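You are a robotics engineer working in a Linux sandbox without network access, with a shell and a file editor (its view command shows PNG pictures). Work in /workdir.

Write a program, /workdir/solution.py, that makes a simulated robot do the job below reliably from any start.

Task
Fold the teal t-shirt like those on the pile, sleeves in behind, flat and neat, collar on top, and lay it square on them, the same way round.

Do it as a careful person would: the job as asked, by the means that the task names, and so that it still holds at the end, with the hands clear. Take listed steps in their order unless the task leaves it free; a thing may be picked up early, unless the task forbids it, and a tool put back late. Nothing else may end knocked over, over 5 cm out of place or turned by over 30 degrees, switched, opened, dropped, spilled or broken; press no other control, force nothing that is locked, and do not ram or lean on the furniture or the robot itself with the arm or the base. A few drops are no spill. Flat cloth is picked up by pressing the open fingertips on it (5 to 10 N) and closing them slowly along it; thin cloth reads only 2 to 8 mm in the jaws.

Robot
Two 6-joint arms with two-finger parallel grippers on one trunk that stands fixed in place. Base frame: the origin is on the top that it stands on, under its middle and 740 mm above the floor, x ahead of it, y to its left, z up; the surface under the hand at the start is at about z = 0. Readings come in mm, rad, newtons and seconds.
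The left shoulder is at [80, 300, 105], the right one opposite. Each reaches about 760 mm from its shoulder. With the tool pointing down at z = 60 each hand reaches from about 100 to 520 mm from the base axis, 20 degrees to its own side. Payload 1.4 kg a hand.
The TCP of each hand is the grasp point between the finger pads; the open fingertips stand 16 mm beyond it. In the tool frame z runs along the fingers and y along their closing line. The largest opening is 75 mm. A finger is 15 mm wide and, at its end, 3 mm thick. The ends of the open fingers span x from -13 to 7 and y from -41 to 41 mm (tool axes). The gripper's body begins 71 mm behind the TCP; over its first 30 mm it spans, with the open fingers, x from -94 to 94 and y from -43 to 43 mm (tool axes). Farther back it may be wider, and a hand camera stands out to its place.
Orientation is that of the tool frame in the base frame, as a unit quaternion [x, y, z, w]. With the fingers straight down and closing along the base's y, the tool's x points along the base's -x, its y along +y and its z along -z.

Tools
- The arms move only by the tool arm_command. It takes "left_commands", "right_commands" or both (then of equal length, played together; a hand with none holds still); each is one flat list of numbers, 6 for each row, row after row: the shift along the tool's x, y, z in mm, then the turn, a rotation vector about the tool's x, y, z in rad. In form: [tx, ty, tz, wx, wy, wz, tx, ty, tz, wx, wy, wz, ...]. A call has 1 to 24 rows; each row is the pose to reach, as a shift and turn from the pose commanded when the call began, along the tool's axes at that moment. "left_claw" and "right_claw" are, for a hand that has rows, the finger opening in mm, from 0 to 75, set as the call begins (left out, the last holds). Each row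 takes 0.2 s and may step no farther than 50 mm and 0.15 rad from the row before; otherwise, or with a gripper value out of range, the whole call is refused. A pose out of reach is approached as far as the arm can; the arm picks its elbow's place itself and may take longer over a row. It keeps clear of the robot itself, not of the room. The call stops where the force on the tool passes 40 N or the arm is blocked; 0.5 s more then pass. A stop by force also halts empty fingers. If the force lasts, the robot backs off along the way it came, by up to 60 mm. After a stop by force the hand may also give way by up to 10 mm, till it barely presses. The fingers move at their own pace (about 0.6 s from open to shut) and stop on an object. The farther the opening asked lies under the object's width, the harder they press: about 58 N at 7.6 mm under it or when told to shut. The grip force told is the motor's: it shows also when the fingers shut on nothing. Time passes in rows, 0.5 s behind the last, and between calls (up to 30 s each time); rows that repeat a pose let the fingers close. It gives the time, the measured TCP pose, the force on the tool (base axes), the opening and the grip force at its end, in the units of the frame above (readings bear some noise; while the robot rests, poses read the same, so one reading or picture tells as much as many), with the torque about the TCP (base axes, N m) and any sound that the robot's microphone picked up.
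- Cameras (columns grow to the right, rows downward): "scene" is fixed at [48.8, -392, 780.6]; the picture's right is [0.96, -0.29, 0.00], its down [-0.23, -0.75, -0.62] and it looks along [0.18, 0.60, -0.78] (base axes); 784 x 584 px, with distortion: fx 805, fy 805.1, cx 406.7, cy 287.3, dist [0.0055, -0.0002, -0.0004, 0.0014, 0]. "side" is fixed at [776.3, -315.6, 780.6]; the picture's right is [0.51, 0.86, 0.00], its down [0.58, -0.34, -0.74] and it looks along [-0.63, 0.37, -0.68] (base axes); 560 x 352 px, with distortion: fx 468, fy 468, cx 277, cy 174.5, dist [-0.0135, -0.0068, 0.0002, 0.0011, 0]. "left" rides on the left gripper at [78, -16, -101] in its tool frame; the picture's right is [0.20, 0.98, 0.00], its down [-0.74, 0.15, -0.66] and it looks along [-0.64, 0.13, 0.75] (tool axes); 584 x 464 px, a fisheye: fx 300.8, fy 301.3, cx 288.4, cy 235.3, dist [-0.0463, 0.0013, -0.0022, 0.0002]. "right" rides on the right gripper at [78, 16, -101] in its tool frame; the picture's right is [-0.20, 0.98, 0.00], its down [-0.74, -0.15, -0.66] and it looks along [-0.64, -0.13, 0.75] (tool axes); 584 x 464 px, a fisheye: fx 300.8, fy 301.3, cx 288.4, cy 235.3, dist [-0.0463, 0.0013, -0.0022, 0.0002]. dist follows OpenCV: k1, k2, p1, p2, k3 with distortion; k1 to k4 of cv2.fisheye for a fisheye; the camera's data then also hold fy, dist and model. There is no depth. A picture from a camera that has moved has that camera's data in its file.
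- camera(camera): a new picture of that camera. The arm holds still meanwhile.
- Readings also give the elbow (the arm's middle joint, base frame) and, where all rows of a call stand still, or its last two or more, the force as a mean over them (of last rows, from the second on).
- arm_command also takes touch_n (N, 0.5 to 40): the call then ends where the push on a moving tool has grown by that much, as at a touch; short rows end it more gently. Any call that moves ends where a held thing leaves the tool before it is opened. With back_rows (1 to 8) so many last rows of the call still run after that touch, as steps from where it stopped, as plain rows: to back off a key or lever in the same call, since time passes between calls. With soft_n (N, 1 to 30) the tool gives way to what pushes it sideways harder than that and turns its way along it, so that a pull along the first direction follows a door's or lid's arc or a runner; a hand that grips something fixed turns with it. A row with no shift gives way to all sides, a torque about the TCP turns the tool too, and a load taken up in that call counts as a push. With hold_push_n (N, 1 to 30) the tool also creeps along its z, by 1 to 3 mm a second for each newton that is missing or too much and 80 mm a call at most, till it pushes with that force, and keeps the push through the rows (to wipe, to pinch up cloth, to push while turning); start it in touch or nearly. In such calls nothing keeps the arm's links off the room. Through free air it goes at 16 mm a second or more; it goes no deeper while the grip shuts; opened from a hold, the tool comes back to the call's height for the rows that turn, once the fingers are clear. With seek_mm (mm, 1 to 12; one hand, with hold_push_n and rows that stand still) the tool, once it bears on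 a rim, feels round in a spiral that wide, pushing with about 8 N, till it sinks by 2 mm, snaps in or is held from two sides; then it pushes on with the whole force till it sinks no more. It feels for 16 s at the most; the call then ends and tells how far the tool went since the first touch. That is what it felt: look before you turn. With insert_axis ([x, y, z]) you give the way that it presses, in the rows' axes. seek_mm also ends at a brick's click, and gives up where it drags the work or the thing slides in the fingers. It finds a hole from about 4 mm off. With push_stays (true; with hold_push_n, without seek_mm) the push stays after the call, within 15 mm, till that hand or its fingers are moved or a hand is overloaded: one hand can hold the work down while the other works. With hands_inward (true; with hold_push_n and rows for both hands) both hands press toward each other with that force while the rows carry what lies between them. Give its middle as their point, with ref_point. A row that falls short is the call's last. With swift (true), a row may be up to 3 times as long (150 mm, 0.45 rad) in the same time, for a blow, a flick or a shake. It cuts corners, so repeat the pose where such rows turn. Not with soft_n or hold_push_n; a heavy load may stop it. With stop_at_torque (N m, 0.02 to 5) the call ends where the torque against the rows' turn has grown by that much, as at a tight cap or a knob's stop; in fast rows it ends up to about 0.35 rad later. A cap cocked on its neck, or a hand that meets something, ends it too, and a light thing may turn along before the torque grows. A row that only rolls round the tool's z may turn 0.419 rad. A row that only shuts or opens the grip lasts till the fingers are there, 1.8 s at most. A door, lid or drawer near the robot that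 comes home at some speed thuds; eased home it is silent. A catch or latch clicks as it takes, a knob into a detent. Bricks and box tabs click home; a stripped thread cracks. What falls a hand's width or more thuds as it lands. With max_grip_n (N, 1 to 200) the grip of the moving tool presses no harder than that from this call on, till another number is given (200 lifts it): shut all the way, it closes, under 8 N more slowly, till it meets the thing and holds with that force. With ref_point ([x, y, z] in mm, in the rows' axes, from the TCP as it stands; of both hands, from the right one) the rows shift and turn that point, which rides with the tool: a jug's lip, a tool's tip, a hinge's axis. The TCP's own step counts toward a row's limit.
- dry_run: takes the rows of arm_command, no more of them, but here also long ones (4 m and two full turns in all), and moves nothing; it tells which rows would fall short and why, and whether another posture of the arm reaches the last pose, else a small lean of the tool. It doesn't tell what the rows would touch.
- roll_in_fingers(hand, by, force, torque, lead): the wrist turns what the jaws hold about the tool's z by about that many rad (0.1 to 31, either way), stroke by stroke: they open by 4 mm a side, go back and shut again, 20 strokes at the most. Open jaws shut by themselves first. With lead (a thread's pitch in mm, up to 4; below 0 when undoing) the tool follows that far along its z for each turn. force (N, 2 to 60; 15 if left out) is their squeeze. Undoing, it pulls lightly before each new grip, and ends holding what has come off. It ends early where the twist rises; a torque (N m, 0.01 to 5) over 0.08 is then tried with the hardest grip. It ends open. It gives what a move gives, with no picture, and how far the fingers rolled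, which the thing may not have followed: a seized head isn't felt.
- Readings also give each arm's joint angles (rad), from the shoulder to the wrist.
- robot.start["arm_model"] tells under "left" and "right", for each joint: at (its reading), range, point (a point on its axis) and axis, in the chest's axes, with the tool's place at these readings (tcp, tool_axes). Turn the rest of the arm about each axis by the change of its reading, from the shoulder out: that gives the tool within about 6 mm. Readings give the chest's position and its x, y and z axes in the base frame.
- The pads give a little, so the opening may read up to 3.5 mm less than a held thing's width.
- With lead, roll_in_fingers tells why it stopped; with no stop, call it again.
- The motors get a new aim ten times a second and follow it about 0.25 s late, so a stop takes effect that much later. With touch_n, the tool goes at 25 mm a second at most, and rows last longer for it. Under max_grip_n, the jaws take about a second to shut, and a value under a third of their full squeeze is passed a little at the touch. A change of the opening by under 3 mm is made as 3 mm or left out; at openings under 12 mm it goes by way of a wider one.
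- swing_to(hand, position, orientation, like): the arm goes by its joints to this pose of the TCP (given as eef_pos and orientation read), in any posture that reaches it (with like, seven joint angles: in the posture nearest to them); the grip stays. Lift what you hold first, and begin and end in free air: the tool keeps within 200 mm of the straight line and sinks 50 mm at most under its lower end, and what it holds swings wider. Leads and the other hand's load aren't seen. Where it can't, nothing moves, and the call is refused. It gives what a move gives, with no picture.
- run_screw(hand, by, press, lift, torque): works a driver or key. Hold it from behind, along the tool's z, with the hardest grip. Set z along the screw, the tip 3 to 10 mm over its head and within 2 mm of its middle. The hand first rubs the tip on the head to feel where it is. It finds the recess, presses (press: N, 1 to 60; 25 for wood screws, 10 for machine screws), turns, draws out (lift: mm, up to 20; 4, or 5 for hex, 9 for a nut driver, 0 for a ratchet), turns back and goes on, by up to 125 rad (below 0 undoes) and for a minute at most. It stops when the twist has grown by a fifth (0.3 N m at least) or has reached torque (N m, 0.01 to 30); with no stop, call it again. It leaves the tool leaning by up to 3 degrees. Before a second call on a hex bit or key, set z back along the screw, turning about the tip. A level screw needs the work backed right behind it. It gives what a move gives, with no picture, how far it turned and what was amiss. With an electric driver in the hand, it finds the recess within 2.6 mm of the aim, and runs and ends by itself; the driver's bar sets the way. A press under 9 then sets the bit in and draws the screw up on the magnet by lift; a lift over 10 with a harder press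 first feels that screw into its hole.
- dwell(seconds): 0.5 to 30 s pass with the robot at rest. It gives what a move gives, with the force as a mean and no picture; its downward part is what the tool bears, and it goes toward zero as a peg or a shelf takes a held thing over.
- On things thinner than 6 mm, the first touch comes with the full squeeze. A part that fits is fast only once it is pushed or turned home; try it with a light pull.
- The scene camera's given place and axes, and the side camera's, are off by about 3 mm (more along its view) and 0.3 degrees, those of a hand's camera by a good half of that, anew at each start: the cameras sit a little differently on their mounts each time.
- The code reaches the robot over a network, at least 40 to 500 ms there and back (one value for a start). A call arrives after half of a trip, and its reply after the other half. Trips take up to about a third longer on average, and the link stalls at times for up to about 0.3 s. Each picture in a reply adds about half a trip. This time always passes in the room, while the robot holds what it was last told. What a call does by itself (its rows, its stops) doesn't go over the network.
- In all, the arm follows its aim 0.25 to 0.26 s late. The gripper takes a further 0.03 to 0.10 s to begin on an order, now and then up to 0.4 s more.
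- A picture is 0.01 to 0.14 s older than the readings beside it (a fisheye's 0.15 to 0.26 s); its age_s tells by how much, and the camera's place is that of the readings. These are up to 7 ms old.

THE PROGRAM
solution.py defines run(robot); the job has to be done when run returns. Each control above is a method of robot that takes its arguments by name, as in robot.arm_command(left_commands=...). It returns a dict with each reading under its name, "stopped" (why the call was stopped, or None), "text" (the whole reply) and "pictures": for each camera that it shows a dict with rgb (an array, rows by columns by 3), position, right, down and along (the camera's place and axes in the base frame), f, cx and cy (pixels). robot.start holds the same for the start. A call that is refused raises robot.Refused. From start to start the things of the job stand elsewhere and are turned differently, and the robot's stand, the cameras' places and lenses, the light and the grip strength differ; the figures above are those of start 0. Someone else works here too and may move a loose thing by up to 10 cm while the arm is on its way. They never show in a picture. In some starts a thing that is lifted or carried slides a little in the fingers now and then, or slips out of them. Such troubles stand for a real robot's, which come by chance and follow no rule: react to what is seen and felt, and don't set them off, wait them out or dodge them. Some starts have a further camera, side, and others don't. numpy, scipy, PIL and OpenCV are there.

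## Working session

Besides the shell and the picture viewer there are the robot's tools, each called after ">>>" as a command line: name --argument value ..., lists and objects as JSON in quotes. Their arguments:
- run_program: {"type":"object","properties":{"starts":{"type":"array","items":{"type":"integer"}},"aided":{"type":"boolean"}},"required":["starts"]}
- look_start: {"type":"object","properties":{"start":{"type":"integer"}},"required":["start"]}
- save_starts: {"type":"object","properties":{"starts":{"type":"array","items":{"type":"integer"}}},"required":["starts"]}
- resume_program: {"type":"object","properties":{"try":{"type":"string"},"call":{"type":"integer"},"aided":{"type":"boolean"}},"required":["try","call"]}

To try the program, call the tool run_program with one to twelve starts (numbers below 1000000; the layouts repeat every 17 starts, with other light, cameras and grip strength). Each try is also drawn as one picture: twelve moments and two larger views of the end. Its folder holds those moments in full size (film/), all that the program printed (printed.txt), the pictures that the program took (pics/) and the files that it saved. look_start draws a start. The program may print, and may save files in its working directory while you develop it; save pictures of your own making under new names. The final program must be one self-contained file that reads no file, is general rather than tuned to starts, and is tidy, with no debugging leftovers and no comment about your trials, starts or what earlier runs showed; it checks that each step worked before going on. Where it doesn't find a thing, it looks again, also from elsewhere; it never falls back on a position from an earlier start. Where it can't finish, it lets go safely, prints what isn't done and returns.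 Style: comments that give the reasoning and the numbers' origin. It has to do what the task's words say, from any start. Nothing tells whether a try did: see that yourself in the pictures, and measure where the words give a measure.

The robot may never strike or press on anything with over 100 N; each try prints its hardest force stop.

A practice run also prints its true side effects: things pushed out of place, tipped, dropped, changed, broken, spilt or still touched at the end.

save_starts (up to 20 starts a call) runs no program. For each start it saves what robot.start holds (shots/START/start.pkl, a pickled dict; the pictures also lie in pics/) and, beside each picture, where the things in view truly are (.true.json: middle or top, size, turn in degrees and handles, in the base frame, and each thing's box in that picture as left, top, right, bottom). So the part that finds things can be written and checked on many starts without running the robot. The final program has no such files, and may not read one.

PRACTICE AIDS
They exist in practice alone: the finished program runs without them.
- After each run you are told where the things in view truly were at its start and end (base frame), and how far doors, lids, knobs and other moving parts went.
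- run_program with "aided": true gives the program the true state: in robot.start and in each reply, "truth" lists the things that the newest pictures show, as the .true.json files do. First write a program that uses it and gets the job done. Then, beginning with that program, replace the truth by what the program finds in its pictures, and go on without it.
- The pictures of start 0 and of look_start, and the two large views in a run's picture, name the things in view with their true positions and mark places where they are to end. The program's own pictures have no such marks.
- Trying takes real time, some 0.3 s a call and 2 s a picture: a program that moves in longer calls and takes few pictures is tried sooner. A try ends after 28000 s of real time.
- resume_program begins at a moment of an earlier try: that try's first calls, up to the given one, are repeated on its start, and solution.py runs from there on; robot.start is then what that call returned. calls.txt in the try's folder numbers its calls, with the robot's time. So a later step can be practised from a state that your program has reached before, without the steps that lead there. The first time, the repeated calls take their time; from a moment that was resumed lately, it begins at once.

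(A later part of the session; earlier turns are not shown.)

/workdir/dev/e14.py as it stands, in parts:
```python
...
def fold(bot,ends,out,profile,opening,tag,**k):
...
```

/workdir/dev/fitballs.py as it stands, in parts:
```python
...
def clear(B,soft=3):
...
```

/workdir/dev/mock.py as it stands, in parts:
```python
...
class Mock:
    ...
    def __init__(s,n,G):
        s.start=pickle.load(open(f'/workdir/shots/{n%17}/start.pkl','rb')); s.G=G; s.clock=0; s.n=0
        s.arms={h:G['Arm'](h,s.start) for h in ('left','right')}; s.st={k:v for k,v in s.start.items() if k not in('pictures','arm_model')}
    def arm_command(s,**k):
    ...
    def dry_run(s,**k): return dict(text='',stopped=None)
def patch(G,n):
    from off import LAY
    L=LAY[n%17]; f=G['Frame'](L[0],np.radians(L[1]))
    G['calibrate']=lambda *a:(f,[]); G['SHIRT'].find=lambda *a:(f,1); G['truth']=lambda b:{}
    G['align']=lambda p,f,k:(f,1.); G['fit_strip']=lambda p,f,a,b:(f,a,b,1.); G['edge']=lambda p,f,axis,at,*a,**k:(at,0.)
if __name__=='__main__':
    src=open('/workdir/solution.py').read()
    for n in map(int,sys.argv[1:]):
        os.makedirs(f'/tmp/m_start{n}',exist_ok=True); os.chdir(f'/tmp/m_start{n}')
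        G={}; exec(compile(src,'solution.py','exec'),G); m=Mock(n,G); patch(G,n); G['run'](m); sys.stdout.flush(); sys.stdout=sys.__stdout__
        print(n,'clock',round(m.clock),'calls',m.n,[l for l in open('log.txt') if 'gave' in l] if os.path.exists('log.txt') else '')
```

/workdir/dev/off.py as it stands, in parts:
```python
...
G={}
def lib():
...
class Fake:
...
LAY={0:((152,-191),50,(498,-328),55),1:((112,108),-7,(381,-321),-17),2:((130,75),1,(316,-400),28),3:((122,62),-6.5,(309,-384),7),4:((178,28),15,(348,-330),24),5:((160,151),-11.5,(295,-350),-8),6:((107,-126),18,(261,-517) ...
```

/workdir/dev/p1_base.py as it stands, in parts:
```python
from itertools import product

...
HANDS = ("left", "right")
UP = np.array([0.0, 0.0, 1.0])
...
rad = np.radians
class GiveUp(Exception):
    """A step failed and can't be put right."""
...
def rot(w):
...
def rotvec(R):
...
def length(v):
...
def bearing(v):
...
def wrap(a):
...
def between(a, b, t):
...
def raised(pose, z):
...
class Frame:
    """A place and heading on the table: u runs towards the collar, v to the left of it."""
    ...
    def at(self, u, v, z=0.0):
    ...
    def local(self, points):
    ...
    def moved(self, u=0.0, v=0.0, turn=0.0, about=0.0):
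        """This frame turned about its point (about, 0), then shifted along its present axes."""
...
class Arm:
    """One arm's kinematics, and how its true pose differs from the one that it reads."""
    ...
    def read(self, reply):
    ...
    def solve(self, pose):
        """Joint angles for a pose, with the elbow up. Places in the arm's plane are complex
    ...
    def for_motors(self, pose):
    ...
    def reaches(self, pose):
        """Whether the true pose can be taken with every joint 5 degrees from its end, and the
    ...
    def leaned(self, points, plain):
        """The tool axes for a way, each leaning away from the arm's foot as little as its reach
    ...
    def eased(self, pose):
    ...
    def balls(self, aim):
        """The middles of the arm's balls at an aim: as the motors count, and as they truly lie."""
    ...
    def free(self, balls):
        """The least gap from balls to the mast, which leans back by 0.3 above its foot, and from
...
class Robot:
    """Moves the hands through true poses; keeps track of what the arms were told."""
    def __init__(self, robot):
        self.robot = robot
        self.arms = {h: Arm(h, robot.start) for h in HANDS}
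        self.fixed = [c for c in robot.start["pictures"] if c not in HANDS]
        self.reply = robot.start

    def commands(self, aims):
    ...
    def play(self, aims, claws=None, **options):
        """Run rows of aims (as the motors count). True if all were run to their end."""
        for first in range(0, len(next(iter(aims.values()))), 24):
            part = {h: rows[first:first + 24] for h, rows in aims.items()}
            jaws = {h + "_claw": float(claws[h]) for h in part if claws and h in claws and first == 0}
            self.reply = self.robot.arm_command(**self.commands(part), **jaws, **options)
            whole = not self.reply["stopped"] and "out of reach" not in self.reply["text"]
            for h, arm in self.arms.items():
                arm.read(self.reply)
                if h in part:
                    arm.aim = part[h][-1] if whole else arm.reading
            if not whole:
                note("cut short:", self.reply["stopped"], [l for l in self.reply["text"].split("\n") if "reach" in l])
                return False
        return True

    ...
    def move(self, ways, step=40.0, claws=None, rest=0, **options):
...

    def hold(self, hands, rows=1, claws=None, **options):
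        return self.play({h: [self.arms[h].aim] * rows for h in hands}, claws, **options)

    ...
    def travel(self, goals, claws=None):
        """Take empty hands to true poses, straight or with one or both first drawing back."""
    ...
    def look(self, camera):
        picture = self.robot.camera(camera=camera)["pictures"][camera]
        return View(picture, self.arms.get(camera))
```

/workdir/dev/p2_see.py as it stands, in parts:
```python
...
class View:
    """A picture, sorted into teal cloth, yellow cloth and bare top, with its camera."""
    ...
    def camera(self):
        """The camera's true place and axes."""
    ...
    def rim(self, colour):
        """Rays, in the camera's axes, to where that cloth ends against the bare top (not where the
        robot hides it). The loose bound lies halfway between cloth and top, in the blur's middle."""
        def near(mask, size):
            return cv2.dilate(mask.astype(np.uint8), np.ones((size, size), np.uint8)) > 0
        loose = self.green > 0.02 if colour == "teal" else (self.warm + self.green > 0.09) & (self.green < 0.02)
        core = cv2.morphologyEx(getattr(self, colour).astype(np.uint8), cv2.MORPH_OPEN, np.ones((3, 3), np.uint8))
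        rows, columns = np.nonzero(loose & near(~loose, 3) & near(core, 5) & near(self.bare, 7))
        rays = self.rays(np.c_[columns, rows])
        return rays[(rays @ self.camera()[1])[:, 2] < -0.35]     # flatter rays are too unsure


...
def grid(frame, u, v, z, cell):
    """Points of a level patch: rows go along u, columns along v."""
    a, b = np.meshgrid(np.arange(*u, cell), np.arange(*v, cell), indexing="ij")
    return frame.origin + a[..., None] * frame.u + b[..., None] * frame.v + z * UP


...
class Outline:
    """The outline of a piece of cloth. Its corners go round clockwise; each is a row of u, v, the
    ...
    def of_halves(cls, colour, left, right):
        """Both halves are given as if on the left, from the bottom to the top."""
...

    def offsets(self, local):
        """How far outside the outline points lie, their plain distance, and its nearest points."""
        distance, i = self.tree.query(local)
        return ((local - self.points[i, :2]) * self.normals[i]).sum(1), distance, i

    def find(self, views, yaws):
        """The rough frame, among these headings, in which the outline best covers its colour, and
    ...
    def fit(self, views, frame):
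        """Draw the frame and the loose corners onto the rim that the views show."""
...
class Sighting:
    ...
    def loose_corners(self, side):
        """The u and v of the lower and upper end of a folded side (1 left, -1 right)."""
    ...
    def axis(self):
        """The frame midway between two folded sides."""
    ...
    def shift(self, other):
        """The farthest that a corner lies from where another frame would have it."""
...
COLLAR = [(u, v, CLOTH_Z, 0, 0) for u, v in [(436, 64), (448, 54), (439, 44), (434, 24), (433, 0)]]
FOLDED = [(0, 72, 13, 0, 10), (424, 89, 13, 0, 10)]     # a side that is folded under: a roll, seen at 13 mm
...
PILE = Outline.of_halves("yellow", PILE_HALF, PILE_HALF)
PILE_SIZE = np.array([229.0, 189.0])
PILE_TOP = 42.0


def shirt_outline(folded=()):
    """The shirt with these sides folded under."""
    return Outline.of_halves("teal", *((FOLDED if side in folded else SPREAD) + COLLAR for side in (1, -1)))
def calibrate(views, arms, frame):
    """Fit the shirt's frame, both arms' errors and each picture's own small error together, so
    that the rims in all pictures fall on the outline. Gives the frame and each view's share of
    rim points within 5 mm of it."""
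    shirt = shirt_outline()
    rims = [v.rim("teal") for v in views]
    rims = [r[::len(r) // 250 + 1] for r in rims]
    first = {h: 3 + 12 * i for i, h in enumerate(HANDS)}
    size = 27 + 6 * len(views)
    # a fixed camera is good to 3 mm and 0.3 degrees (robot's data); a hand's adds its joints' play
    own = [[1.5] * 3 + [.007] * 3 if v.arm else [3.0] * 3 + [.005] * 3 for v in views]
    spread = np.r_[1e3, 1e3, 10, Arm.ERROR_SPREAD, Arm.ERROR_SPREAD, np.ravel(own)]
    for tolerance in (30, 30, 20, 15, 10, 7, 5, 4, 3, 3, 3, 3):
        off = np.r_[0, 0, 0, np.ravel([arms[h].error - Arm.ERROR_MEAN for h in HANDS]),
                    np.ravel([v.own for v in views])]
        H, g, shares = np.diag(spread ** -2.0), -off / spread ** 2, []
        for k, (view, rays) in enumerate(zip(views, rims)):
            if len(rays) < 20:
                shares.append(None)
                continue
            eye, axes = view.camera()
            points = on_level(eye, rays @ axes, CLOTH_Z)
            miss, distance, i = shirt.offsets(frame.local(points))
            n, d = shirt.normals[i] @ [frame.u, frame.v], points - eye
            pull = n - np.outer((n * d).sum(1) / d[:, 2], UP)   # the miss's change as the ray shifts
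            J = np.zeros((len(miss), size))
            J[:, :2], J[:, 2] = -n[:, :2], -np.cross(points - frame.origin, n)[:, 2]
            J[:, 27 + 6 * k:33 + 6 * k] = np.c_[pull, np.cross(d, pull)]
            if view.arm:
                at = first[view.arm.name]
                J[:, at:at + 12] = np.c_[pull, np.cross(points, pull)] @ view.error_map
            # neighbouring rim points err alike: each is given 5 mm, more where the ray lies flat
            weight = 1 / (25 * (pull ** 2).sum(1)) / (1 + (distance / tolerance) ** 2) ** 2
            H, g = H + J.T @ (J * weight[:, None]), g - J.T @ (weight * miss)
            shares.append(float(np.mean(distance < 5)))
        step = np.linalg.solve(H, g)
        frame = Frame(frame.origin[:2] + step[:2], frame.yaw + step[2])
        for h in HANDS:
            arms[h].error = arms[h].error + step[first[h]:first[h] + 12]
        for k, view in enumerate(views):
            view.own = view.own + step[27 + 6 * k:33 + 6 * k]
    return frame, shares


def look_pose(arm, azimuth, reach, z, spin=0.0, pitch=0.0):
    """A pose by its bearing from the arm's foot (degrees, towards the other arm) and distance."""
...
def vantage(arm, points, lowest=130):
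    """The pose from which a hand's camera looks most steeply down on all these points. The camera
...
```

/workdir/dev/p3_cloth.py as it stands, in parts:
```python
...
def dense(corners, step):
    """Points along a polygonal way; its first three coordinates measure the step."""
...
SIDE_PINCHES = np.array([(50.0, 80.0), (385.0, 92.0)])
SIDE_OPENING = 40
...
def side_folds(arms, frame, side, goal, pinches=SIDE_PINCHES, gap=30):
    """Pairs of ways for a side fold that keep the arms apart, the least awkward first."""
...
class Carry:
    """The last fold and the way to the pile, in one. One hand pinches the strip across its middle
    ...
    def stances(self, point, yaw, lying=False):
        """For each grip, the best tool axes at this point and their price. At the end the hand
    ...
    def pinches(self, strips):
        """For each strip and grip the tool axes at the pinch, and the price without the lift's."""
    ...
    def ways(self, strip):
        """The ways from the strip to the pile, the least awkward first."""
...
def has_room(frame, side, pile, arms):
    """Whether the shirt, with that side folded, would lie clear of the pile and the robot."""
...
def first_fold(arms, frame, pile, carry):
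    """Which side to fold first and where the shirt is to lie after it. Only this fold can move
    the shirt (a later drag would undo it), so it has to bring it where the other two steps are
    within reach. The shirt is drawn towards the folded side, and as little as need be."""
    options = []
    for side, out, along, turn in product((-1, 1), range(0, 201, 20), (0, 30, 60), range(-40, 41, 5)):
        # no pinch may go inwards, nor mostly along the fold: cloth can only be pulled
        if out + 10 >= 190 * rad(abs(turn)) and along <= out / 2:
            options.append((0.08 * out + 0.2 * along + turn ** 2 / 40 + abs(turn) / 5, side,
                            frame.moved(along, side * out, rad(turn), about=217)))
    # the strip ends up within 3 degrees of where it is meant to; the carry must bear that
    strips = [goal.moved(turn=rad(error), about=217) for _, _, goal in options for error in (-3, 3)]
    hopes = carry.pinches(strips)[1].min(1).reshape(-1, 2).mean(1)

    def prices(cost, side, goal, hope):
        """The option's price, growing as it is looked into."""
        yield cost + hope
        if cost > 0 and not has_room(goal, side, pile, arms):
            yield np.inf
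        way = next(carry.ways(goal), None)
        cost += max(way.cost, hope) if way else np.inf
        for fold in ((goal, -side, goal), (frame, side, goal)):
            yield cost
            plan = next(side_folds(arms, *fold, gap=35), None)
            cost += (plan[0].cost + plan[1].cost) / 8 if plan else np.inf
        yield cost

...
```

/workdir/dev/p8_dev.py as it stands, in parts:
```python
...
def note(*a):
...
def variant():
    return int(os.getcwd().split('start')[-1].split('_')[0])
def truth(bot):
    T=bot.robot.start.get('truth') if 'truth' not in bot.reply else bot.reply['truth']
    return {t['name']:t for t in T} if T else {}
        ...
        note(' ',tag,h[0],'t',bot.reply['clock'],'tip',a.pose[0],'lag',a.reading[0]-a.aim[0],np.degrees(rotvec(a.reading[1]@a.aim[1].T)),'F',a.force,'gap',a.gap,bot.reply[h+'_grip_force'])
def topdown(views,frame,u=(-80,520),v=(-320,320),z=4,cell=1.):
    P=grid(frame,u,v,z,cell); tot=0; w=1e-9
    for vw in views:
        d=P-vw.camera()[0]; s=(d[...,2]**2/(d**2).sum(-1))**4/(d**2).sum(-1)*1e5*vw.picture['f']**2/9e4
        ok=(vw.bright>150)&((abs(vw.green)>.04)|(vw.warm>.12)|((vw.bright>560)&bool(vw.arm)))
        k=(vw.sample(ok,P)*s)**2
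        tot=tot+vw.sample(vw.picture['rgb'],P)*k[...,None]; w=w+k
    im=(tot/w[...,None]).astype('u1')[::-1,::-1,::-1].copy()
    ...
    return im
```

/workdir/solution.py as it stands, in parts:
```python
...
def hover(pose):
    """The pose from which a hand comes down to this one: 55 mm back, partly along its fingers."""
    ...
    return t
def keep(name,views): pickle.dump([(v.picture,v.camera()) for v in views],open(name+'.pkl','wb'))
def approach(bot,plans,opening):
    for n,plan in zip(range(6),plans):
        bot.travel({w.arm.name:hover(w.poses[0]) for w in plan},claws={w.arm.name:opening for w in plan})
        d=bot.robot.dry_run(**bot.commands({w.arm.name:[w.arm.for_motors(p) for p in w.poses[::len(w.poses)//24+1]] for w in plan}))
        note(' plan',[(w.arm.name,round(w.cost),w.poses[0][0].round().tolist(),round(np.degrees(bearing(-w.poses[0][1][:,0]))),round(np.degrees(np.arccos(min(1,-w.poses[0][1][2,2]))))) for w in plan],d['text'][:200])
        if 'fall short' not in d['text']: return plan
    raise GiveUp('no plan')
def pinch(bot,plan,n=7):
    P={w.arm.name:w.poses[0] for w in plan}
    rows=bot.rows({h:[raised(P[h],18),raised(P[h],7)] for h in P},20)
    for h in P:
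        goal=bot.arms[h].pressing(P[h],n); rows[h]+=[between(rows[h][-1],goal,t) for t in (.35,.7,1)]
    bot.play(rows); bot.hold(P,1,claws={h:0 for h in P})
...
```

```bash
cd /workdir/dev; cat > t21.py <<'E'
from off import *
globals().update(lib())
n=15;L=LAY[n]; bot=Robot(Fake(n)); A=bot.arms; f=Frame(L[0],rad(L[1])); pile=Frame(L[2],rad(L[3]))
C=Carry(A['right'],pile); print(C.costs.reshape(2,11).round())
for al in (0,60,100):
  for t in (0,10,20,30,35,40,45):
    row=[]
    for d in (60,100,140,160,180,200):
        g=f.moved(al,-d,rad(t),about=217); h=C.pinches([g])[1][0]; w=next(C.ways(g),None)
        row.append('%s %4.0f %4s'%('R' if has_room(g,-1,pile,A) else '.',h.min(),'%.0f'%w.cost if w else '-'))
    print(al,t,' | '.join(row))
E
python3 t21.py
```

```text
[[244. 156.  40.  26.  35.  31.  30.  34.  46. 138.  inf]
 [ inf 138.  64.  39.  46.  inf  inf  inf  inf  inf  inf]]
0 0 R  inf    - | R  inf    - | R   49    - | R   49    - | .   49    - | .   49    -
0 10 R  inf    - | R  inf    - | R   49    - | R   49    - | .   49    - | .   49    -
0 20 R  inf    - | R   49    - | R   49    - | R   49    - | .   42    - | .   42    -
0 30 R  217    - | R   42    - | R   39    - | R   31    - | .   31    - | .   31    -
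0 35 R   39    - | R   39    - | R   31    - | .   31    - | .   31    - | .   31   45
0 40 R   31    - | R   31    - | .   31    - | .   31    - | .   31   38 | .   31   38
0 45 R   31    - | R   31   38 | .   31   38 | .   31   38 | .   31   38 | .   31   38
60 0 R  inf    - | R  inf    - | R  inf    - | R   49    - | .   49    - | .   49    -
60 10 R  inf    - | R  inf    - | R   49    - | R   49    - | .   49    - | .   42    -
60 20 R  inf    - | R   74    - | R   42    - | .   39    - | .   31    - | .   31    -
60 30 R   39    - | R   31    - | R   31   50 | .   31    - | .   31   38 | .   31   38
60 35 R   31    - | R   31    - | R   31   38 | .   31   38 | .   31   38 | .   31   38
60 40 R   31   38 | R   31   38 | .   31   38 | .   31   37 | .   31   37 | .   31   37
60 45 R   31   38 | R   31   38 | .   31   37 | .   31   37 | .   31   37 | .   31   37
100 0 R  inf    - | R  inf    - | R  inf    - | R  inf    - | .   49    - | .   49    -
100 10 R  inf    - | R  inf    - | R  341    - | .   49    - | .   42    - | .   39    -
100 20 R  217    - | R   42    - | R   39    - | .   31    - | .   31    - | .   31    -
100 30 R   31    - | R   31    - | .   31   38 | .   31   38 | .   31   38 | .   31   38
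100 35 R   31    - | R   31   38 | .   31   38 | .   31   55 | .   31   37 | .   31   37
100 40 R   31    - | R   31   38 | .   31   37 | .   31   37 | .   31   37 | .   31   37
100 45 R   31    - | .   31   38 | .   31   37 | .   31   37 | .   31   37 | .   31   37
```

```bash
cd /workdir/dev; cat > t22.py <<'E'
from off import *
globals().update(lib())
n=15;L=LAY[n]; bot=Robot(Fake(n)); A=bot.arms; f=Frame(L[0],rad(L[1])); pile=Frame(L[2],rad(L[3]))
arm=A['right']; self=C=Carry(arm,pile)
for strip in (f.moved(0,-160,rad(10),about=217),f.moved(0,-140,rad(25),about=217),f.moved(30,-140,rad(32),about=217)):
        ((first,), (costs,)) = self.pinches([strip]); print(strip,costs.reshape(2,11).round())
        points = [strip.at(self.PINCH_U, 0, z) for z in self.LIFT]
        hanging, high = (self.stances(p, strip.yaw) for p in points[2:])
        axes, costs = [first, first, hanging[0], high[0]], costs + hanging[1] + high[1]
        track = dense(np.c_[points + self.points, np.arange(8)], 30)
        station = np.minimum(track[:, 3].astype(int), 6)
        for grip in np.argsort(costs)[:min(4,np.isfinite(costs).sum())]:
            A_ = np.array([a[grip] for a in axes + self.axes])
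            turns = (track[:, 3] - station)[:, None] * rotvec(A_[station].swapaxes(1, 2) @ A_[station + 1])
            R, lean, whole = arm.leaned(track[:, :3], A_[station] @ rot(turns))
            last, back = track[-1, :3], -R[-1, :, 2]
            R = np.concatenate([R, R[-1:], R[-1:]])
            poses = np.vstack([track[:, :3], last + 20 * back, last + 45 * back + 20 * UP]) + 3 * R[..., 0], R
            q=arm.solve(poses); T=np.r_[track[:,3],8,9]; bad=~arm.reaches(poses); fr=arm.free(arm.balls(poses))
            print(grip//11,round(C.PITCHES[grip]),round(costs[grip]),whole,'lean %.0f'%np.degrees(lean.max()),'jump %.2f'%abs(np.diff(q,axis=0)).max(),'bad',T[bad].round(1),np.degrees(q[bad][:2]).round().tolist(),'free %.0f at %.1f'%(fr.min(),T[fr.argmin()]))
E
python3 t22.py
```

```text
(98, -56, -9.0 deg) [[inf inf inf inf inf inf inf inf inf inf inf]
 [inf inf inf inf 49. inf inf inf inf inf inf]]
1 -9 90 True lean 6 jump 0.20 bad [9.] [[9.0, -22.0, 125.0, 92.0, 109.0, -106.0]] free 23 at 7.0
(103, -94, 6.0 deg) [[341. 217.  74.  42.  inf  inf  inf  inf  inf  inf  inf]
 [ inf  inf  inf  inf  49.  inf  inf  inf  inf  inf  inf]]
0 -18 54 False lean 6 jump 0.23 bad [1.2 1.3 1.5 1.7 1.8 9. ] [[29.0, -7.0, 131.0, 35.0, 76.0, 114.0], [32.0, -11.0, 127.0, 41.0, 81.0, 115.0]] free 14 at 7.0
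1 -9 58 True lean 6 jump 0.19 bad [9.] [[9.0, -22.0, 125.0, 92.0, 109.0, -106.0]] free 23 at 7.0
0 -26 75 True lean 18 jump 0.18 bad [8. 9.] [[-55.0, 13.0, 110.0, 86.0, 76.0, 4.0], [-56.0, 14.0, 100.0, 96.0, 77.0, 3.0]] free 16 at 8.0
0 -35 218 True lean 18 jump 0.17 bad [8. 9.] [[-55.0, 12.0, 111.0, 86.0, 76.0, 4.0], [-56.0, 12.0, 101.0, 96.0, 77.0, 3.0]] free 16 at 7.0
(136, -130, 13.0 deg) [[341. 217.  74.  42.  39.  31.  inf  inf  inf  inf  inf]
 [ inf  inf  inf  55.  49.  inf  inf  inf  inf  inf  inf]]
0 0 34 True lean 0 jump 0.18 bad [9.] [[-32.0, -12.0, 112.0, 85.0, 98.0, 33.0]] free 16 at 7.0
0 -9 42 True lean 0 jump 0.18 bad [9.] [[-37.0, -4.0, 107.0, 89.0, 95.0, 29.0]] free 20 at 7.0
0 -18 44 True lean 6 jump 0.18 bad [9.] [[-48.0, 1.0, 105.0, 90.0, 85.0, 16.0]] free 14 at 7.0
1 -9 56 True lean 6 jump 0.19 bad [9.] [[9.0, -22.0, 125.0, 92.0, 109.0, -106.0]] free 23 at 7.0
```

```bash
cd /workdir/dev; python3 - <<'E'
s=open('p3_cloth.py').read()
s=s.replace('''            R = np.concatenate([R, R[-1:], R[-1:]])
            # the fingertips' middle lies 3 mm off the tool's axis (robot's data)
            poses = np.vstack([track[:, :3], last + 20 * back, last + 45 * back + 20 * UP]) + 3 * R[..., 0], R
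''','''            out = [last + 20 * back, last + 45 * back + 20 * UP]
            R = np.concatenate([R, [arm.eased((p + 3 * R[-1, :, 0], R[-1]))[1] for p in out]])
            # the fingertips' middle lies 3 mm off the tool's axis (robot's data)
            poses = np.vstack([track[:, :3], out]) + 3 * R[..., 0], R
''')
s=s.replace("product((-1, 1), range(0, 201, 20), (0, 30, 60), range(-40, 41, 5))","product((-1, 1), range(0, 181, 30), (0, 30, 60), range(-35, 36, 5))")
s=s.replace('''        """The option's price, growing as it is looked into."""
''','''        """The option's price as it is looked into. A rebate for each check passed ends the search
        at a good option; proving it the best would take long."""
''')
s=s.replace("        cost += max(way.cost, hope) if way else np.inf\n","        cost += max(way.cost, hope) - 4 if way else np.inf\n")
s=s.replace("(plan[0].cost + plan[1].cost) / 8 if plan","(plan[0].cost + plan[1].cost) / 8 - 4 if plan")
open('p3_cloth.py','w').write(s)
E
python3 t20.py 0 1 2 3 4 5 6 7 8 > /tmp/a.txt & python3 t20.py 9 10 11 12 13 14 15 16 > /tmp/b.txt; wait; cat /tmp/a.txt /tmp/b.txt
```

```text
0 side -1 shift [ 0. -0.] turn 0 (152, -191, 50.0 deg) [[6, 30], [6, 8]] carry 22 flip -1 pitch 9 least 3 t 0.4
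1 side -1 shift [  0. -60.] turn 10 (103, 11, 3.0 deg) [[3, 21], [5, 12]] carry 15 flip 1 pitch 9 least 4 t 1.6
2 side -1 shift [  0. -90.] turn 20 (146, -89, 21.0 deg) [[5, 38], [2, 14]] carry 10 flip -1 pitch -0 least 6 t 2.0
3 side -1 shift [ -0. -60.] turn 15 (116, -54, 8.5 deg) [[8, 45], [3, 18]] carry 25 flip 1 pitch -9 least 7 t 6.6
4 side -1 shift [  0. -60.] turn 5 (199, -48, 20.0 deg) [[5, 50], [2, 20]] carry 12 flip -1 pitch -0 least 1 t 0.9
5 side -1 shift [   0. -120.] turn 10 (132, -4, -1.5 deg) [[5, 39], [10, 22]] carry 17 flip 1 pitch -0 least 8 t 3.7
6 side 1 shift [-0. 60.] turn 15 (113, -120, 33.0 deg) [[2, 14], [2, 26]] carry 13 flip -1 pitch 9 least 3 t 7.4
7 side -1 shift [0. 0.] turn 0 (226, -108, 57.0 deg) [[1, 10], [1, 8]] carry 19 flip -1 pitch 9 least 0 t 0.6
8 side -1 shift [  0. -60.] turn 20 (183, -52, 22.0 deg) [[8, 46], [2, 17]] carry 11 flip -1 pitch -0 least 1 t 2.6
9 side -1 shift [ -0. -60.] turn 5 (181, -61, 23.0 deg) [[4, 37], [2, 14]] carry 11 flip 1 pitch -0 least 4 t 0.5
10 side -1 shift [0. 0.] turn 0 (108, -17, 11.5 deg) [[3, 33], [3, 12]] carry 14 flip 1 pitch -0 least 6 t 0.5
11 side -1 shift [ -0. -30.] turn 5 (175, -47, 22.0 deg) [[4, 37], [2, 14]] carry 19 flip -1 pitch -9 least 12 t 0.4
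12 side -1 shift [ 0. -0.] turn 0 (151, -200, 56.0 deg) [[6, 5], [24, 7]] carry 17 flip -1 pitch 9 least 0 t 0.6
13 side -1 shift [  0. -90.] turn 5 (232, -128, 45.0 deg) [[1, 25], [1, 12]] carry 36 flip -1 pitch 18 least 0 t 0.5
14 side -1 shift [  -0. -150.] turn 10 (113, -13, -10.0 deg) [[3, 29], [5, 28]] carry 17 flip 1 pitch -0 least 6 t 2.6
15 side -1 shift [  30. -150.] turn 25 (128, -113, 6.0 deg) [[38, 28], [5, 29]] carry 44 flip -1 pitch -18 least 26 t 9.5
16 side -1 shift [  -0. -150.] turn 10 (120, -162, -2.0 deg) [[22, 33], [35, 17]] carry 14 flip -1 pitch -9 least 1 t 6.2
```

```bash
cd /workdir/dev; cat > p4_job.py <<'E'


# ---------------------------------------------------------------- the job

# Poses for look_pose. The first three show the table's middle from postures as different as the
# folds will use, which is what the calibration needs; the others show it farther out.
FIRST_LOOKS = [(15, 330, 125, 35), (55, 170, 130, -35), (30, 400, 100, 10, 20)]
WIDER_LOOKS = [(25, 250, 220, 0, 20), (-20, 250, 220, 0, 10), (-60, 250, 220, 0, 10)]
TWO_PLIES = 2.3     # the jaws read under 2 mm on one ply of the shirt and 2.9 or more on both
EMPTY = 0.8         # and under this on none
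TRIES = 3


class Job:
    def __init__(self, robot):
        self.bot = Robot(robot)
        self.arms = self.bot.arms
        self.folded = []        # the sides that lie folded under
        self.shirt = None       # the latest sighting of the shirt
        self.pile = None        # the pile's frame
        self.carrier = None     # the arm nearer to the pile
        self.holding = []       # the ways of the hands that hold cloth
        self.left_to_do = "the shirt is not folded and not on the pile"

    # ---- looking

    def look_around(self, poses):
        views = []
        for pose in poses:
            self.bot.travel({h: look_pose(arm, *pose) for h, arm in self.arms.items()}, claws=dict.fromkeys(HANDS, 0))
            views += [self.bot.look(h) for h in HANDS]
        return views

    def look_down_on(self, arm, points, lowest=130):
        """One hand looks, with its fingers shut and the other hand out of the way."""
        goals = {h: other.park for h, other in self.arms.items()}
        self.bot.travel({**goals, arm.name: vantage(arm, np.array(points), lowest)}, claws=dict.fromkeys(HANDS, 0))
        return self.bot.look(arm.name)

    def find_shirt(self):
        """Find the spread shirt, and with its known outline calibrate the arms and cameras."""
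        views = [View(picture, self.arms.get(camera)) for camera, picture in self.bot.reply["pictures"].items()]
        cameras = list(self.bot.reply["pictures"])
        for poses in (FIRST_LOOKS, FIRST_LOOKS + WIDER_LOOKS):
            views += self.look_around(poses)
            frame, cover = shirt_outline().find(views, rad(np.arange(0, 360, 5)))
            self.shirt = shirt_outline().fit(views, calibrate(views, self.arms, frame))
            note("shirt", self.shirt.frame, cover * 100, self.shirt.match * 100); keep("first", views)  #dev
            if cover > 0.5 and self.shirt.match > 0.6:
                self.bot.mounts.update({c: view.own for c, view in zip(cameras, views) if c in self.bot.mounts})
                return views
            for arm in self.arms.values():
                arm.error = Arm.ERROR_MEAN.copy()
            cameras = list(self.bot.mounts)
            views = [self.bot.look(c) for c in cameras]
        raise GiveUp("no spread teal shirt was found")

    def survey(self, frame, states):
        """See where the shirt lies now, and in which of these states of folding. If it isn't
        plainly seen near the frame, look again where it seems to be, higher and with all cameras."""
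        for attempt in range(TRIES):
            points = [frame.at(u, v, 10) for u in (95, 220, 345) for v in (-100, 0, 100)]
            views = [self.look_down_on(arm, points, 130 + 40 * attempt) for arm in self.arms.values()]
            views += [self.bot.look(c) for c in self.bot.mounts if attempt]
            sightings = []
            for folded in states:
                rough, cover = shirt_outline(folded).find(views, frame.yaw + rad(np.arange(-40, 41, 5)))
                seen = shirt_outline(folded).fit(views, rough)
                sightings.append((seen.match * min(cover / 0.7, 1), seen, folded))
                note("  survey", folded, seen.frame, cover * 100, seen.match * 100, [seen.loose_corners(s)[:, 1].round() for s in folded])  #dev
            score, seen, folded = max(sightings, key=lambda s: s[0])
            keep("a%d" % (len(states[0]) - 1), views); picture("a%d" % (len(states[0]) - 1), views, seen.frame, (-60, 500), (-280, 280), 10); true_corners(self.bot, seen.frame)  #dev
            near = length(seen.frame.at(220, 0) - frame.at(220, 0)) < 60
            if score > (0.6 if near and attempt < TRIES - 1 else 0.45) and (near or attempt):
                self.shirt, self.folded = seen, folded
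                return
            frame = seen.frame if score > 0.2 else frame
        raise GiveUp("the shirt no longer lies flat enough to be folded")

    def pile_in(self, views):
        """The pile's frame in these views, and whether it is sure. The collar's notch and the
        sloping shoulders tell its ends apart: the wrong way round misses by 1 mm more on average."""
        frame, cover = PILE.find(views, rad(np.arange(0, 180, 6)))
        both = [PILE.fit(views, frame.moved(turn=turn)) for turn in (0, np.pi)]
        miss = [np.minimum(abs(seen.misses), 8).sum() / max(len(seen.misses), 1) for seen in both]
        seen = both[np.argmin(miss)]
        note("  pile", seen.frame, cover * 100, seen.match * 100, np.array(miss) * 10)  #dev
        if cover < 0.2:     # the print's yellow sun covers less than that
            return None, False
        return (seen.frame, abs(miss[0] - miss[1]) > 0.4) if seen.match > 0.7 else (frame, False)

    def pile_views(self, frame, z):
        """Two views from the carrying hand; what its fingers hide in one shows in the other."""
        return [self.look_down_on(self.carrier, [frame.at(u, v, z) for u, v in (
            (-125, -105), (125, 105), (0, 0), (125 * s, -105 * s), (125 * s, 0), (0, -105 * s))], 150) for s in (-1, 1)]

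    def find_pile(self, guess):
        for _ in range(TRIES + 1):
            if guess is None:
                views = self.look_around(WIDER_LOOKS) + [self.bot.look(c) for c in self.bot.mounts]
                guess = self.pile_in(views)[0]
                continue
            self.carrier = min(self.arms.values(), key=lambda arm: length(arm.base - guess.origin))
            frame, sure = self.pile_in(self.pile_views(guess, PILE_TOP))
            if sure and length(frame.origin - guess.origin) < 60:
                self.pile = frame
                return
            guess = frame
        raise GiveUp("the pile was not found")

    def shirt_moved(self, hands):
        """A last look before a pinch, for someone may have moved the shirt since the survey."""
        views = [self.bot.look(c) for c in (*hands, "scene")]
        seen = self.shirt.outline.stiff().fit(views, self.shirt.frame)
        note("  hover", seen.shift(self.shirt.frame), seen.match * 100, len(seen.misses))  #dev
        return seen.match < 0.45 or seen.shift(self.shirt.frame) > 18

    # ---- handling cloth

    def approach(self, plans, opening):
        """Go to hover over the first plan's pinch that the robot's own check passes too."""
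        for plan in islice(plans, 6):
            there = self.bot.travel({w.name: hover(w.poses[0]) for w in plan}, claws={w.name: opening for w in plan})
            rows = {w.name: [w.arm.for_motors(p) for p in w.poses[::len(w.poses) // 24 + 1]] for w in plan}
            note(" plan", there, [(w.name, round(w.cost), w.poses[0][0].round().tolist(), round(np.degrees(bearing(-w.poses[0][1][:, 0]))), round(np.degrees(np.arccos(min(1, -w.poses[0][1][2, 2]))))) for w in plan])  #dev
            if there and "fall short" not in self.bot.robot.dry_run(**self.bot.commands(rows))["text"]:
                return plan
        raise GiveUp("the hands can't reach the places to pinch")

    def pinch(self, plan, opening, newtons):
        """Press the open fingertips on the cloth and shut them along it. A hand that gets less
        than the shirt's front and back tries again, pressing harder."""
        todo, self.holding = list(plan), list(plan)
        for push in np.linspace(newtons, 10, TRIES):
            rows = self.bot.rows({w.name: [raised(w.poses[0], 18), raised(w.poses[0], 7)] for w in todo}, 20)
            for w in todo:
                above, pressing = rows[w.name][-1], w.arm.pressing(w.poses[0], push)
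                rows[w.name] += [between(above, pressing, t) for t in (0.35, 0.7, 1)]
            if not self.bot.play(rows):
                break
            self.bot.hold(rows, claws=dict.fromkeys(rows, 0))
            note("   shut", [(w.name, (w.arm.pose[0] - w.poses[0][0]).round().tolist(), w.arm.gap, float(w.arm.force[2])) for w in todo])  #dev
            todo = [w for w in todo if w.arm.gap < TWO_PLIES]
            if not todo:
                return True
            self.bot.move({w.name: [raised(w.poses[0], 18)] for w in todo}, step=6, claws={w.name: opening for w in todo}, rest=2)
        self.let_go()
        return False

    def follow(self, plan, first, last, step=32, rest=0):
        """Run the ways' poses first to last. True if that went through with the cloth still held."""
        whole = self.bot.move({w.name: w.poses[first:last] for w in plan}, step, rest=rest)
        return whole and all(w.arm.gap > EMPTY for w in plan)

    def got_to(self, way, first, last):
        """The number of the pose at which a hand was stopped."""
        return first + int(np.argmin([length(p - way.arm.pose[0]) for p, _ in way.poses[first:last]]))

    def put_back(self, plan, last):
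        """Lay the cloth down again along the way it came, so that it lies as it lay."""
        at = self.got_to(plan[0], 0, last)
        self.bot.move({w.name: w.poses[at:0:-1] + [raised(w.poses[0], 5)] for w in plan}, 32)
        self.let_go()

    def let_go(self, out=None):
        """Open just enough to free the cloth, since the fingers lie in its fold, and draw out."""
        hands = [w.name for w in self.holding]
        out = out or {w.name: [hover(w.arm.pose)] for w in self.holding}
        self.holding = []
        self.bot.hold(hands, claws=dict.fromkeys(hands, 28))
        self.bot.move(out, 30)

    def lay_down(self, plan, first):
        """The way's end. A stop is no reason to leave the cloth in the air: it goes on from there."""
        if not self.follow(plan, first, -2):
            self.follow(plan, self.got_to(plan[0], first, -2), -2)
        note("   down", [(w.name, (w.arm.pose[0] - w.poses[-3][0]).round().tolist(), w.arm.gap) for w in plan], self.bot.reply["clock"])  #dev
        self.let_go({w.name: w.poses[-2:] for w in plan})

    # ---- the steps

    def fold_side(self):
        frame, pinches = self.shirt.frame, SIDE_PINCHES.copy()
        if self.folded:
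            # what the first side came out too wide or narrow, the second makes up for in part
            side, goal = -self.folded[0], frame
            widths = abs(self.shirt.loose_corners(-side)[:, 1])
            pinches[:, 1] += np.clip(0.7 * (np.array(FOLDED)[:, 1] - widths), -8, 8)
        else:
            side, goal = first_fold(self.arms, frame, self.pile, Carry(self.carrier, self.pile))
        note("side", side, (frame.local(goal.at(217, 0)) - [217, 0]).round(), np.degrees(wrap(goal.yaw - frame.yaw)), pinches[:, 1], self.bot.reply["clock"])  #dev
        plan = self.approach(side_folds(self.arms, frame, side, goal, pinches), SIDE_OPENING)
        if self.shirt_moved(HANDS) or not self.pinch(plan, SIDE_OPENING, 7):
            return self.survey(frame, [self.folded])
        top = int(np.argmax([p[2] for p, _ in plan[1].poses])) + 1
        if not self.follow(plan, 1, top):
            self.put_back(plan, top)
            return self.survey(frame, [self.folded])
        self.lay_down(plan, top)
        self.survey(goal, [self.folded + [side], self.folded])

    def carry(self):
        """Fold the strip in half on its way to the pile. True once it is let go there."""
        self.find_pile(self.pile)
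        strip = self.shirt.axis()
        note("carry", strip, self.bot.reply["clock"])  #dev
        plan = self.approach(([way] for way in Carry(self.carrier, self.pile).ways(strip)), Carry.OPENING)
        way = plan[0]
        note("   grip flip %d pitch %.0f" % (way.grip // 11 * 2 - 1, Carry.PITCHES[way.grip]), [(round(np.degrees(np.arcsin(R[:, 2] @ self.pile.u))), round(np.degrees(np.arcsin(R[:, 2] @ self.pile.v)))) for _, R in (way.poses[way.over], way.poses[-3])])  #dev
        if self.shirt_moved([way.name]) or not self.pinch(plan, Carry.OPENING, 8):
            self.survey(strip, [self.folded])
            return False
        # the pauses and the slower rows let the hanging shirt's swing die down
        if not (self.follow(plan, 1, way.lifted, rest=2) and self.follow(plan, way.lifted, way.over, 22, rest=3)):
            self.put_back(plan, way.over)
            self.survey(strip, [self.folded])
            return False
        way = self.follow_pile(way, strip)
        self.lay_down([way], way.over)
        return True

    def follow_pile(self, way, strip):
        """The pile shows beside the hanging shirt. If it has been moved, go on to its new place."""
        views = [self.bot.look(way.name), self.bot.look("scene")]
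        seen = PILE.fit(views, self.pile)
        note("  over", self.pile.local(seen.frame.origin), np.degrees(seen.frame.yaw - self.pile.yaw), seen.match * 100, len(seen.misses)); keep("over", views)  #dev
        if seen.match > 0.5 and seen.shift(self.pile) < 20:
            return way
        rough, cover = PILE.find(views, self.pile.yaw + rad(np.arange(-40, 41, 5)))
        seen = PILE.fit(views, rough)
        if cover < 0.3 or seen.match < 0.6 or seen.shift(self.pile) < 20:
            return way
        self.pile = seen.frame
        for other in Carry(way.arm, self.pile).ways(strip):
            if other.grip == way.grip:
                self.follow([other], other.over - 1, other.over, 22, rest=3)
                return other
        self.put_back([way], way.over)
        raise GiveUp("the pile was moved out of the hand's reach")

    def faults(self):
        """What is amiss with the packet on the pile, by the measures of a neat fold."""
        views = self.pile_views(self.pile, 52)
        seen = PACKET.fit(views, self.pile)
        corners = self.pile.local([seen.frame.at(u, v) for u, v in seen.outline.corners[:, :2]])
        low, high = corners.min(0), corners.max(0)
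        keep("end", views); picture("end", views, self.pile, (-200, 200), (-200, 200), 60, seen); true_corners(self.bot, self.pile)  #dev
        note("RESULT", low, high, "near", seen.outline.corners[PACKET.corners[:, 0] < -100, :2].round().tolist(), "turn", np.degrees(wrap(seen.axis().yaw - self.pile.yaw)), "match", seen.match * 100, "out", int(np.sum(seen.misses > 15)), self.bot.reply["clock"])  #dev
        checks = [(seen.match > 0.6, "the shirt does not lie as a smooth, square packet on the pile"),
                  (abs(high - low - PILE_SIZE).max() < 25, "the packet's size is over 25 mm from the pile's"),
                  (abs(np.r_[high - PILE_SIZE / 2, low + PILE_SIZE / 2]).max() < 25, "an edge is over 25 mm from the pile's"),
                  (np.mean(seen.misses > 15) < 0.03, "cloth sticks out of the packet")]
        return [fault for good, fault in checks if not good]

    def work(self):
        views = self.find_shirt()
        self.find_pile(self.pile_in(views)[0])
        for _ in range(3 + TRIES):      # three steps, and some that have to be done again
            if len(self.folded) < 2:
                self.fold_side()
                self.left_to_do = "%d of 2 sides are folded, and the shirt is not on the pile" % len(self.folded)
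            elif self.carry():
                self.left_to_do = "the shirt is laid on the pile but not checked"
                self.left_to_do = "; ".join(self.faults())
                return
        raise GiveUp("the cloth could not be kept hold of")

    def finish(self):
        """Put down what is still held, and take the hands clear."""
        if self.holding:
            self.bot.move({w.name: [w.arm.eased(raised(w.arm.pose, min(PILE_TOP + 30 - w.arm.pose[0][2], 0)))]
                           for w in self.holding}, 25)
            self.let_go()
        self.bot.travel({h: arm.park for h, arm in self.arms.items()})


def run(robot):
    begin(robot)  #dev
    job = Job(robot)
    try:
        job.work()
    except (GiveUp, robot.Refused) as reason:
        job.left_to_do += " (%s)" % reason
    finally:
        try:
            job.finish()
        except robot.Refused as reason:
            print("The hands could not be drawn back:", reason)
    print("Not done: " + job.left_to_do if job.left_to_do else "The shirt lies folded on the pile.")
E
python3 - <<'E'
s=open('/workdir/dev/p2_see.py').read()
s=s.replace('''        """Rays, in the camera's axes, to where that cloth ends against the bare top (not where the
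        robot hides it).''','''        """Rays, in the camera's axes, to where that cloth ends against what it lies on (not where
        it is hidden).''')
s=s.replace('''        loose = self.green > 0.02 if colour == "teal" else (self.warm + self.green > 0.09) & (self.green < 0.02)
''','''        if colour == "teal":
            loose, under = self.green > 0.02, self.bare | self.yellow
        else:
            loose, under = (self.warm + self.green > 0.09) & (self.green < 0.02), self.bare
''').replace("near(core, 5) & near(self.bare, 7))","near(core, 5) & near(under, 7))")
s=s.replace('''    def offsets(self, local):''','''    def stiff(self):
        return Outline(self.colour, self.corners * [1, 1, 1, 0, 0])

    def offsets(self, local):''')
s=s.replace('''PILE_TOP = 42.0
''','''PILE_TOP = 42.0
# The folded shirt on the pile, from the pile's middle. Its four corners may lie anywhere near.
PACKET_HALF = [(-113, 78, 58, 20, 20), (92, 90, 55, 10, 20)] + [(u - 329, v, 58, 0, 0) for u, v, *_ in COLLAR]
PACKET = Outline.of_halves("teal", PACKET_HALF, PACKET_HALF)
''')
s=s.replace('''that the rims in all pictures fall on the outline. Gives the frame and each view's share of
    rim points within 5 mm of it."""''','''that the rims in all pictures fall on the outline. Gives the frame."""''')
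s=s.replace("H, g, shares = np.diag(spread ** -2.0), -off / spread ** 2, []","H, g = np.diag(spread ** -2.0), -off / spread ** 2").replace("                shares.append(None)\n","").replace("            shares.append(float(np.mean(distance < 5)))\n","").replace("    return frame, shares\n","    return frame\n")
open('/workdir/dev/p2_see.py','w').write(s)
s=open('/workdir/dev/p1_base.py').read()
s=s.replace("from itertools import product","from itertools import islice, product")
s=s.replace('''        self.fixed = [c for c in robot.start["pictures"] if c not in HANDS]
''','''        # how far each fixed camera is shifted and turned from where it is said to be
        self.mounts = {c: np.zeros(6) for c in robot.start["pictures"] if c not in HANDS}
''')
s=s.replace('''        picture = self.robot.camera(camera=camera)["pictures"][camera]
        return View(picture, self.arms.get(camera))''','''        reply = self.robot.camera(camera=camera)
        self.seen = reply.get("truth")  #dev
        view = View(reply["pictures"][camera], self.arms.get(camera))
        view.own += self.mounts.get(camera, 0)
        return view''')
s=s.replace('''if "reach" in l])
''','''if "reach" in l])  #dev
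''')
s=s.replace("def hold(self, hands, rows=1, claws=None, **options):\n        return self.play({h: [self.arms[h].aim] * rows for h in hands}, claws, **options)","def hold(self, hands, claws):\n        return self.play({h: [self.arms[h].aim] for h in hands}, claws)")
open('/workdir/dev/p1_base.py','w').write(s)
s=open('/workdir/dev/p8_dev.py').read()
a=s.index('def truth('); b=s.index('def topdown')
s=s[:a]+'''def keep(name,views): pickle.dump([(v.picture,v.camera()) for v in views],open(name+'.pkl','wb'))
def true_corners(bot,f):
    T={t['name']:t for t in (bot.seen or [])}; t=T.get('teal t-shirt'); y=T.get('folded yellow t-shirt')
    if t: note('   own',f.local(np.array(t['own_corners'])).round().astype(int).tolist(),'z',[int(c[2]) for c in t['own_corners']],'neck',f.local(np.array(t['neck'])).round().astype(int),'top',t['top_z'],'pile',f.local(y['centre']).round() if y else '', t.get('size'), f.local(t['centre']).round() if 'centre' in t else '')
def picture(name,views,f,u,v,z,seen=None):
    im=topdown(views,f,u,v,z)
    if seen is not None:
        for a,b in PILE.points[::6,:2]: cv2.circle(im,(int(v[1]-b),int(u[1]-a)),0,(0,0,0),-1)
    cv2.imwrite(name+'.png',im)
def begin(robot):
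    import sys; sys.stdout=open('log.txt','w')
    if 'vary' in globals(): vary(variant())
'''+s[b:]
open('/workdir/dev/p8_dev.py','w').write(s)
E
cat > mk.sh <<'E'
# mk.sh NAME: development build with variants from NAME.py; mk.sh final: the clean program
cd /workdir
if [ "$1" = final ]; then cat dev/p[1-7]_*.py | grep -v '#dev' > solution.py; else cat dev/p[1-8]_*.py dev/$1.py > solution.py; fi
python3 -m py_compile solution.py && echo built; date
E
echo > e21.py; sh mk.sh e21
python3 - <<'E'
s=open('/workdir/dev/mock.py').read()
a=s.index('def patch'); b=s.index("if __name__")
s=s[:a]+'''def patch(G,n):
    from off import LAY
    L=LAY[n%17]; F=G['Frame']; f=F(L[0],np.radians(L[1])); p=F(L[2],np.radians(L[3]))
    G['calibrate']=lambda *a:f
    O=G['Outline']; O.find=lambda s,v,y:(p if s.colour=='yellow' else f if len(y)>30 else G['cur'][0],1.)
    O.fit=lambda s,v,fr:G['Sighting'](fr,s,np.zeros(200)+(s.colour=='yellow' and abs(G['wrap'](fr.yaw-p.yaw))>1)*3.)
    J=G['Job']; old=J.survey; G['cur']=[f]
    def survey(s,fr,st): G['cur'][0]=fr; old(s,fr,st)
    J.survey=survey
'''+s[b:]
s=s.replace("if 'gave' in l]","if 'done' in l or 'lies' in l]").replace("s.st={k:v for k,v in s.start.items() if k not in('pictures','arm_model')}","s.st={k:v for k,v in s.start.items() if k not in('pictures','arm_model')}; s.st['pictures']={}")
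open('/workdir/dev/mock.py','w').write(s)
E
python3 mock.py 0 2 4 6 8 10 12 14 16 > /tmp/a.txt 2>&1 & python3 mock.py 1 3 5 7 9 11 13 15 > /tmp/b.txt 2>&1; wait; cat /tmp/a.txt /tmp/b.txt | cut -c1-250; cat /tmp/m_start15/log.txt | cut -c1-200
```

```text
built
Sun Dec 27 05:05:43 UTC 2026
0 clock 89 calls 37 ['The shirt lies folded on the pile.\n']
2 clock 86 calls 37 ['The shirt lies folded on the pile.\n']
4 clock 87 calls 37 ['The shirt lies folded on the pile.\n']
6 clock 98 calls 38 ['The shirt lies folded on the pile.\n']
8 clock 92 calls 38 ['The shirt lies folded on the pile.\n']
10 clock 98 calls 39 ['The shirt lies folded on the pile.\n']
12 clock 78 calls 36 ['The shirt lies folded on the pile.\n']
14 clock 92 calls 37 ['The shirt lies folded on the pile.\n']
16 clock 84 calls 36 ['The shirt lies folded on the pile.\n']
1 clock 95 calls 37 ['The shirt lies folded on the pile.\n']
3 clock 91 calls 37 ['The shirt lies folded on the pile.\n']
5 clock 97 calls 37 ['The shirt lies folded on the pile.\n']
7 clock 79 calls 36 ['The shirt lies folded on the pile.\n']
9 clock 100 calls 38 ['The shirt lies folded on the pile.\n']
11 clock 89 calls 37 ['The shirt lies folded on the pile.\n']
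13 clock 77 calls 36 ['The shirt lies folded on the pile.\n']
15 clock 84 calls 36 ['The shirt lies folded on the pile.\n']
shirt (159, 132, -19.0 deg) 100.0 100.0
  pile (271, -352, 25.0 deg) 100.0 100.0 [ 0. 30.]
  pile (271, -352, 25.0 deg) 100.0 100.0 [ 0. 30.]
side -1 [  30. -150.] 25.0 [80. 92.] 11.4
 plan True [('left', 38, [180.0, 40.0, 3.0], -11, 10), ('right', 28, [493.0, -80.0, 3.0], -21, 28)]
  hover 0.0 100.0 200
   shut [('left', [3.0, 7.0, -11.0], 4.0, -0.3), ('right', [-15.0, -4.0, -29.0], 4.0, -0.7)]
   down [('left', [0.0, -0.0, -0.0], 4.0), ('right', [0.0, 0.0, -0.0], 4.0)] 24.5
  survey [-1] (128, -113, 6.0 deg) 100.0 100.0 [array([-72., -89.])]
  survey [] (128, -113, 6.0 deg) 100.0 100.0 []
side 1 [0. 0.] 0.0 [80. 92.] 33.8
 plan True [('right', 5, [169.0, -28.0, 3.0], 8, 10), ('left', 29, [501.0, 19.0, 3.0], 8, 28)]
  hover 0.0 100.0 200
   shut [('right', [-3.0, -10.0, -11.0], 4.0, -0.7), ('left', [-15.0, 6.0, -33.0], 4.0, -0.3)]
   down [('right', [-0.0, -0.0, -0.0], 4.0), ('left', [0.0, -0.0, -0.0], 4.0)] 45.3
  survey [-1, 1] (128, -113, 6.0 deg) 100.0 100.0 [array([-72., -89.]), array([72., 89.])]
  survey [-1] (128, -113, 6.0 deg) 100.0 100.0 [array([-72., -89.])]
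  pile (271, -352, 25.0 deg) 100.0 100.0 [ 0. 30.]
carry (128, -113, 6.0 deg) 60.4
 plan True [('right', 44, [329.0, -89.0, 6.0], -84, 18)]
   grip flip -1 pitch -18 [(42, 18), (0, 18)]
  hover 0.0 100.0 200
   shut [('right', [-8.0, -16.0, -24.0], 4.0, -0.7)]
  over [0. 0.] 0.0 100.0 200
   down [('right', [-0.0, 0.0, -0.0], 4.0)] 77.3
RESULT [-113.  -90.] [119.  90.] near [[-113.0, -78.0], [-113.0, 78.0]] turn 0.0 match 100.0 out 0 82.8
The shirt lies folded on the pile.
```

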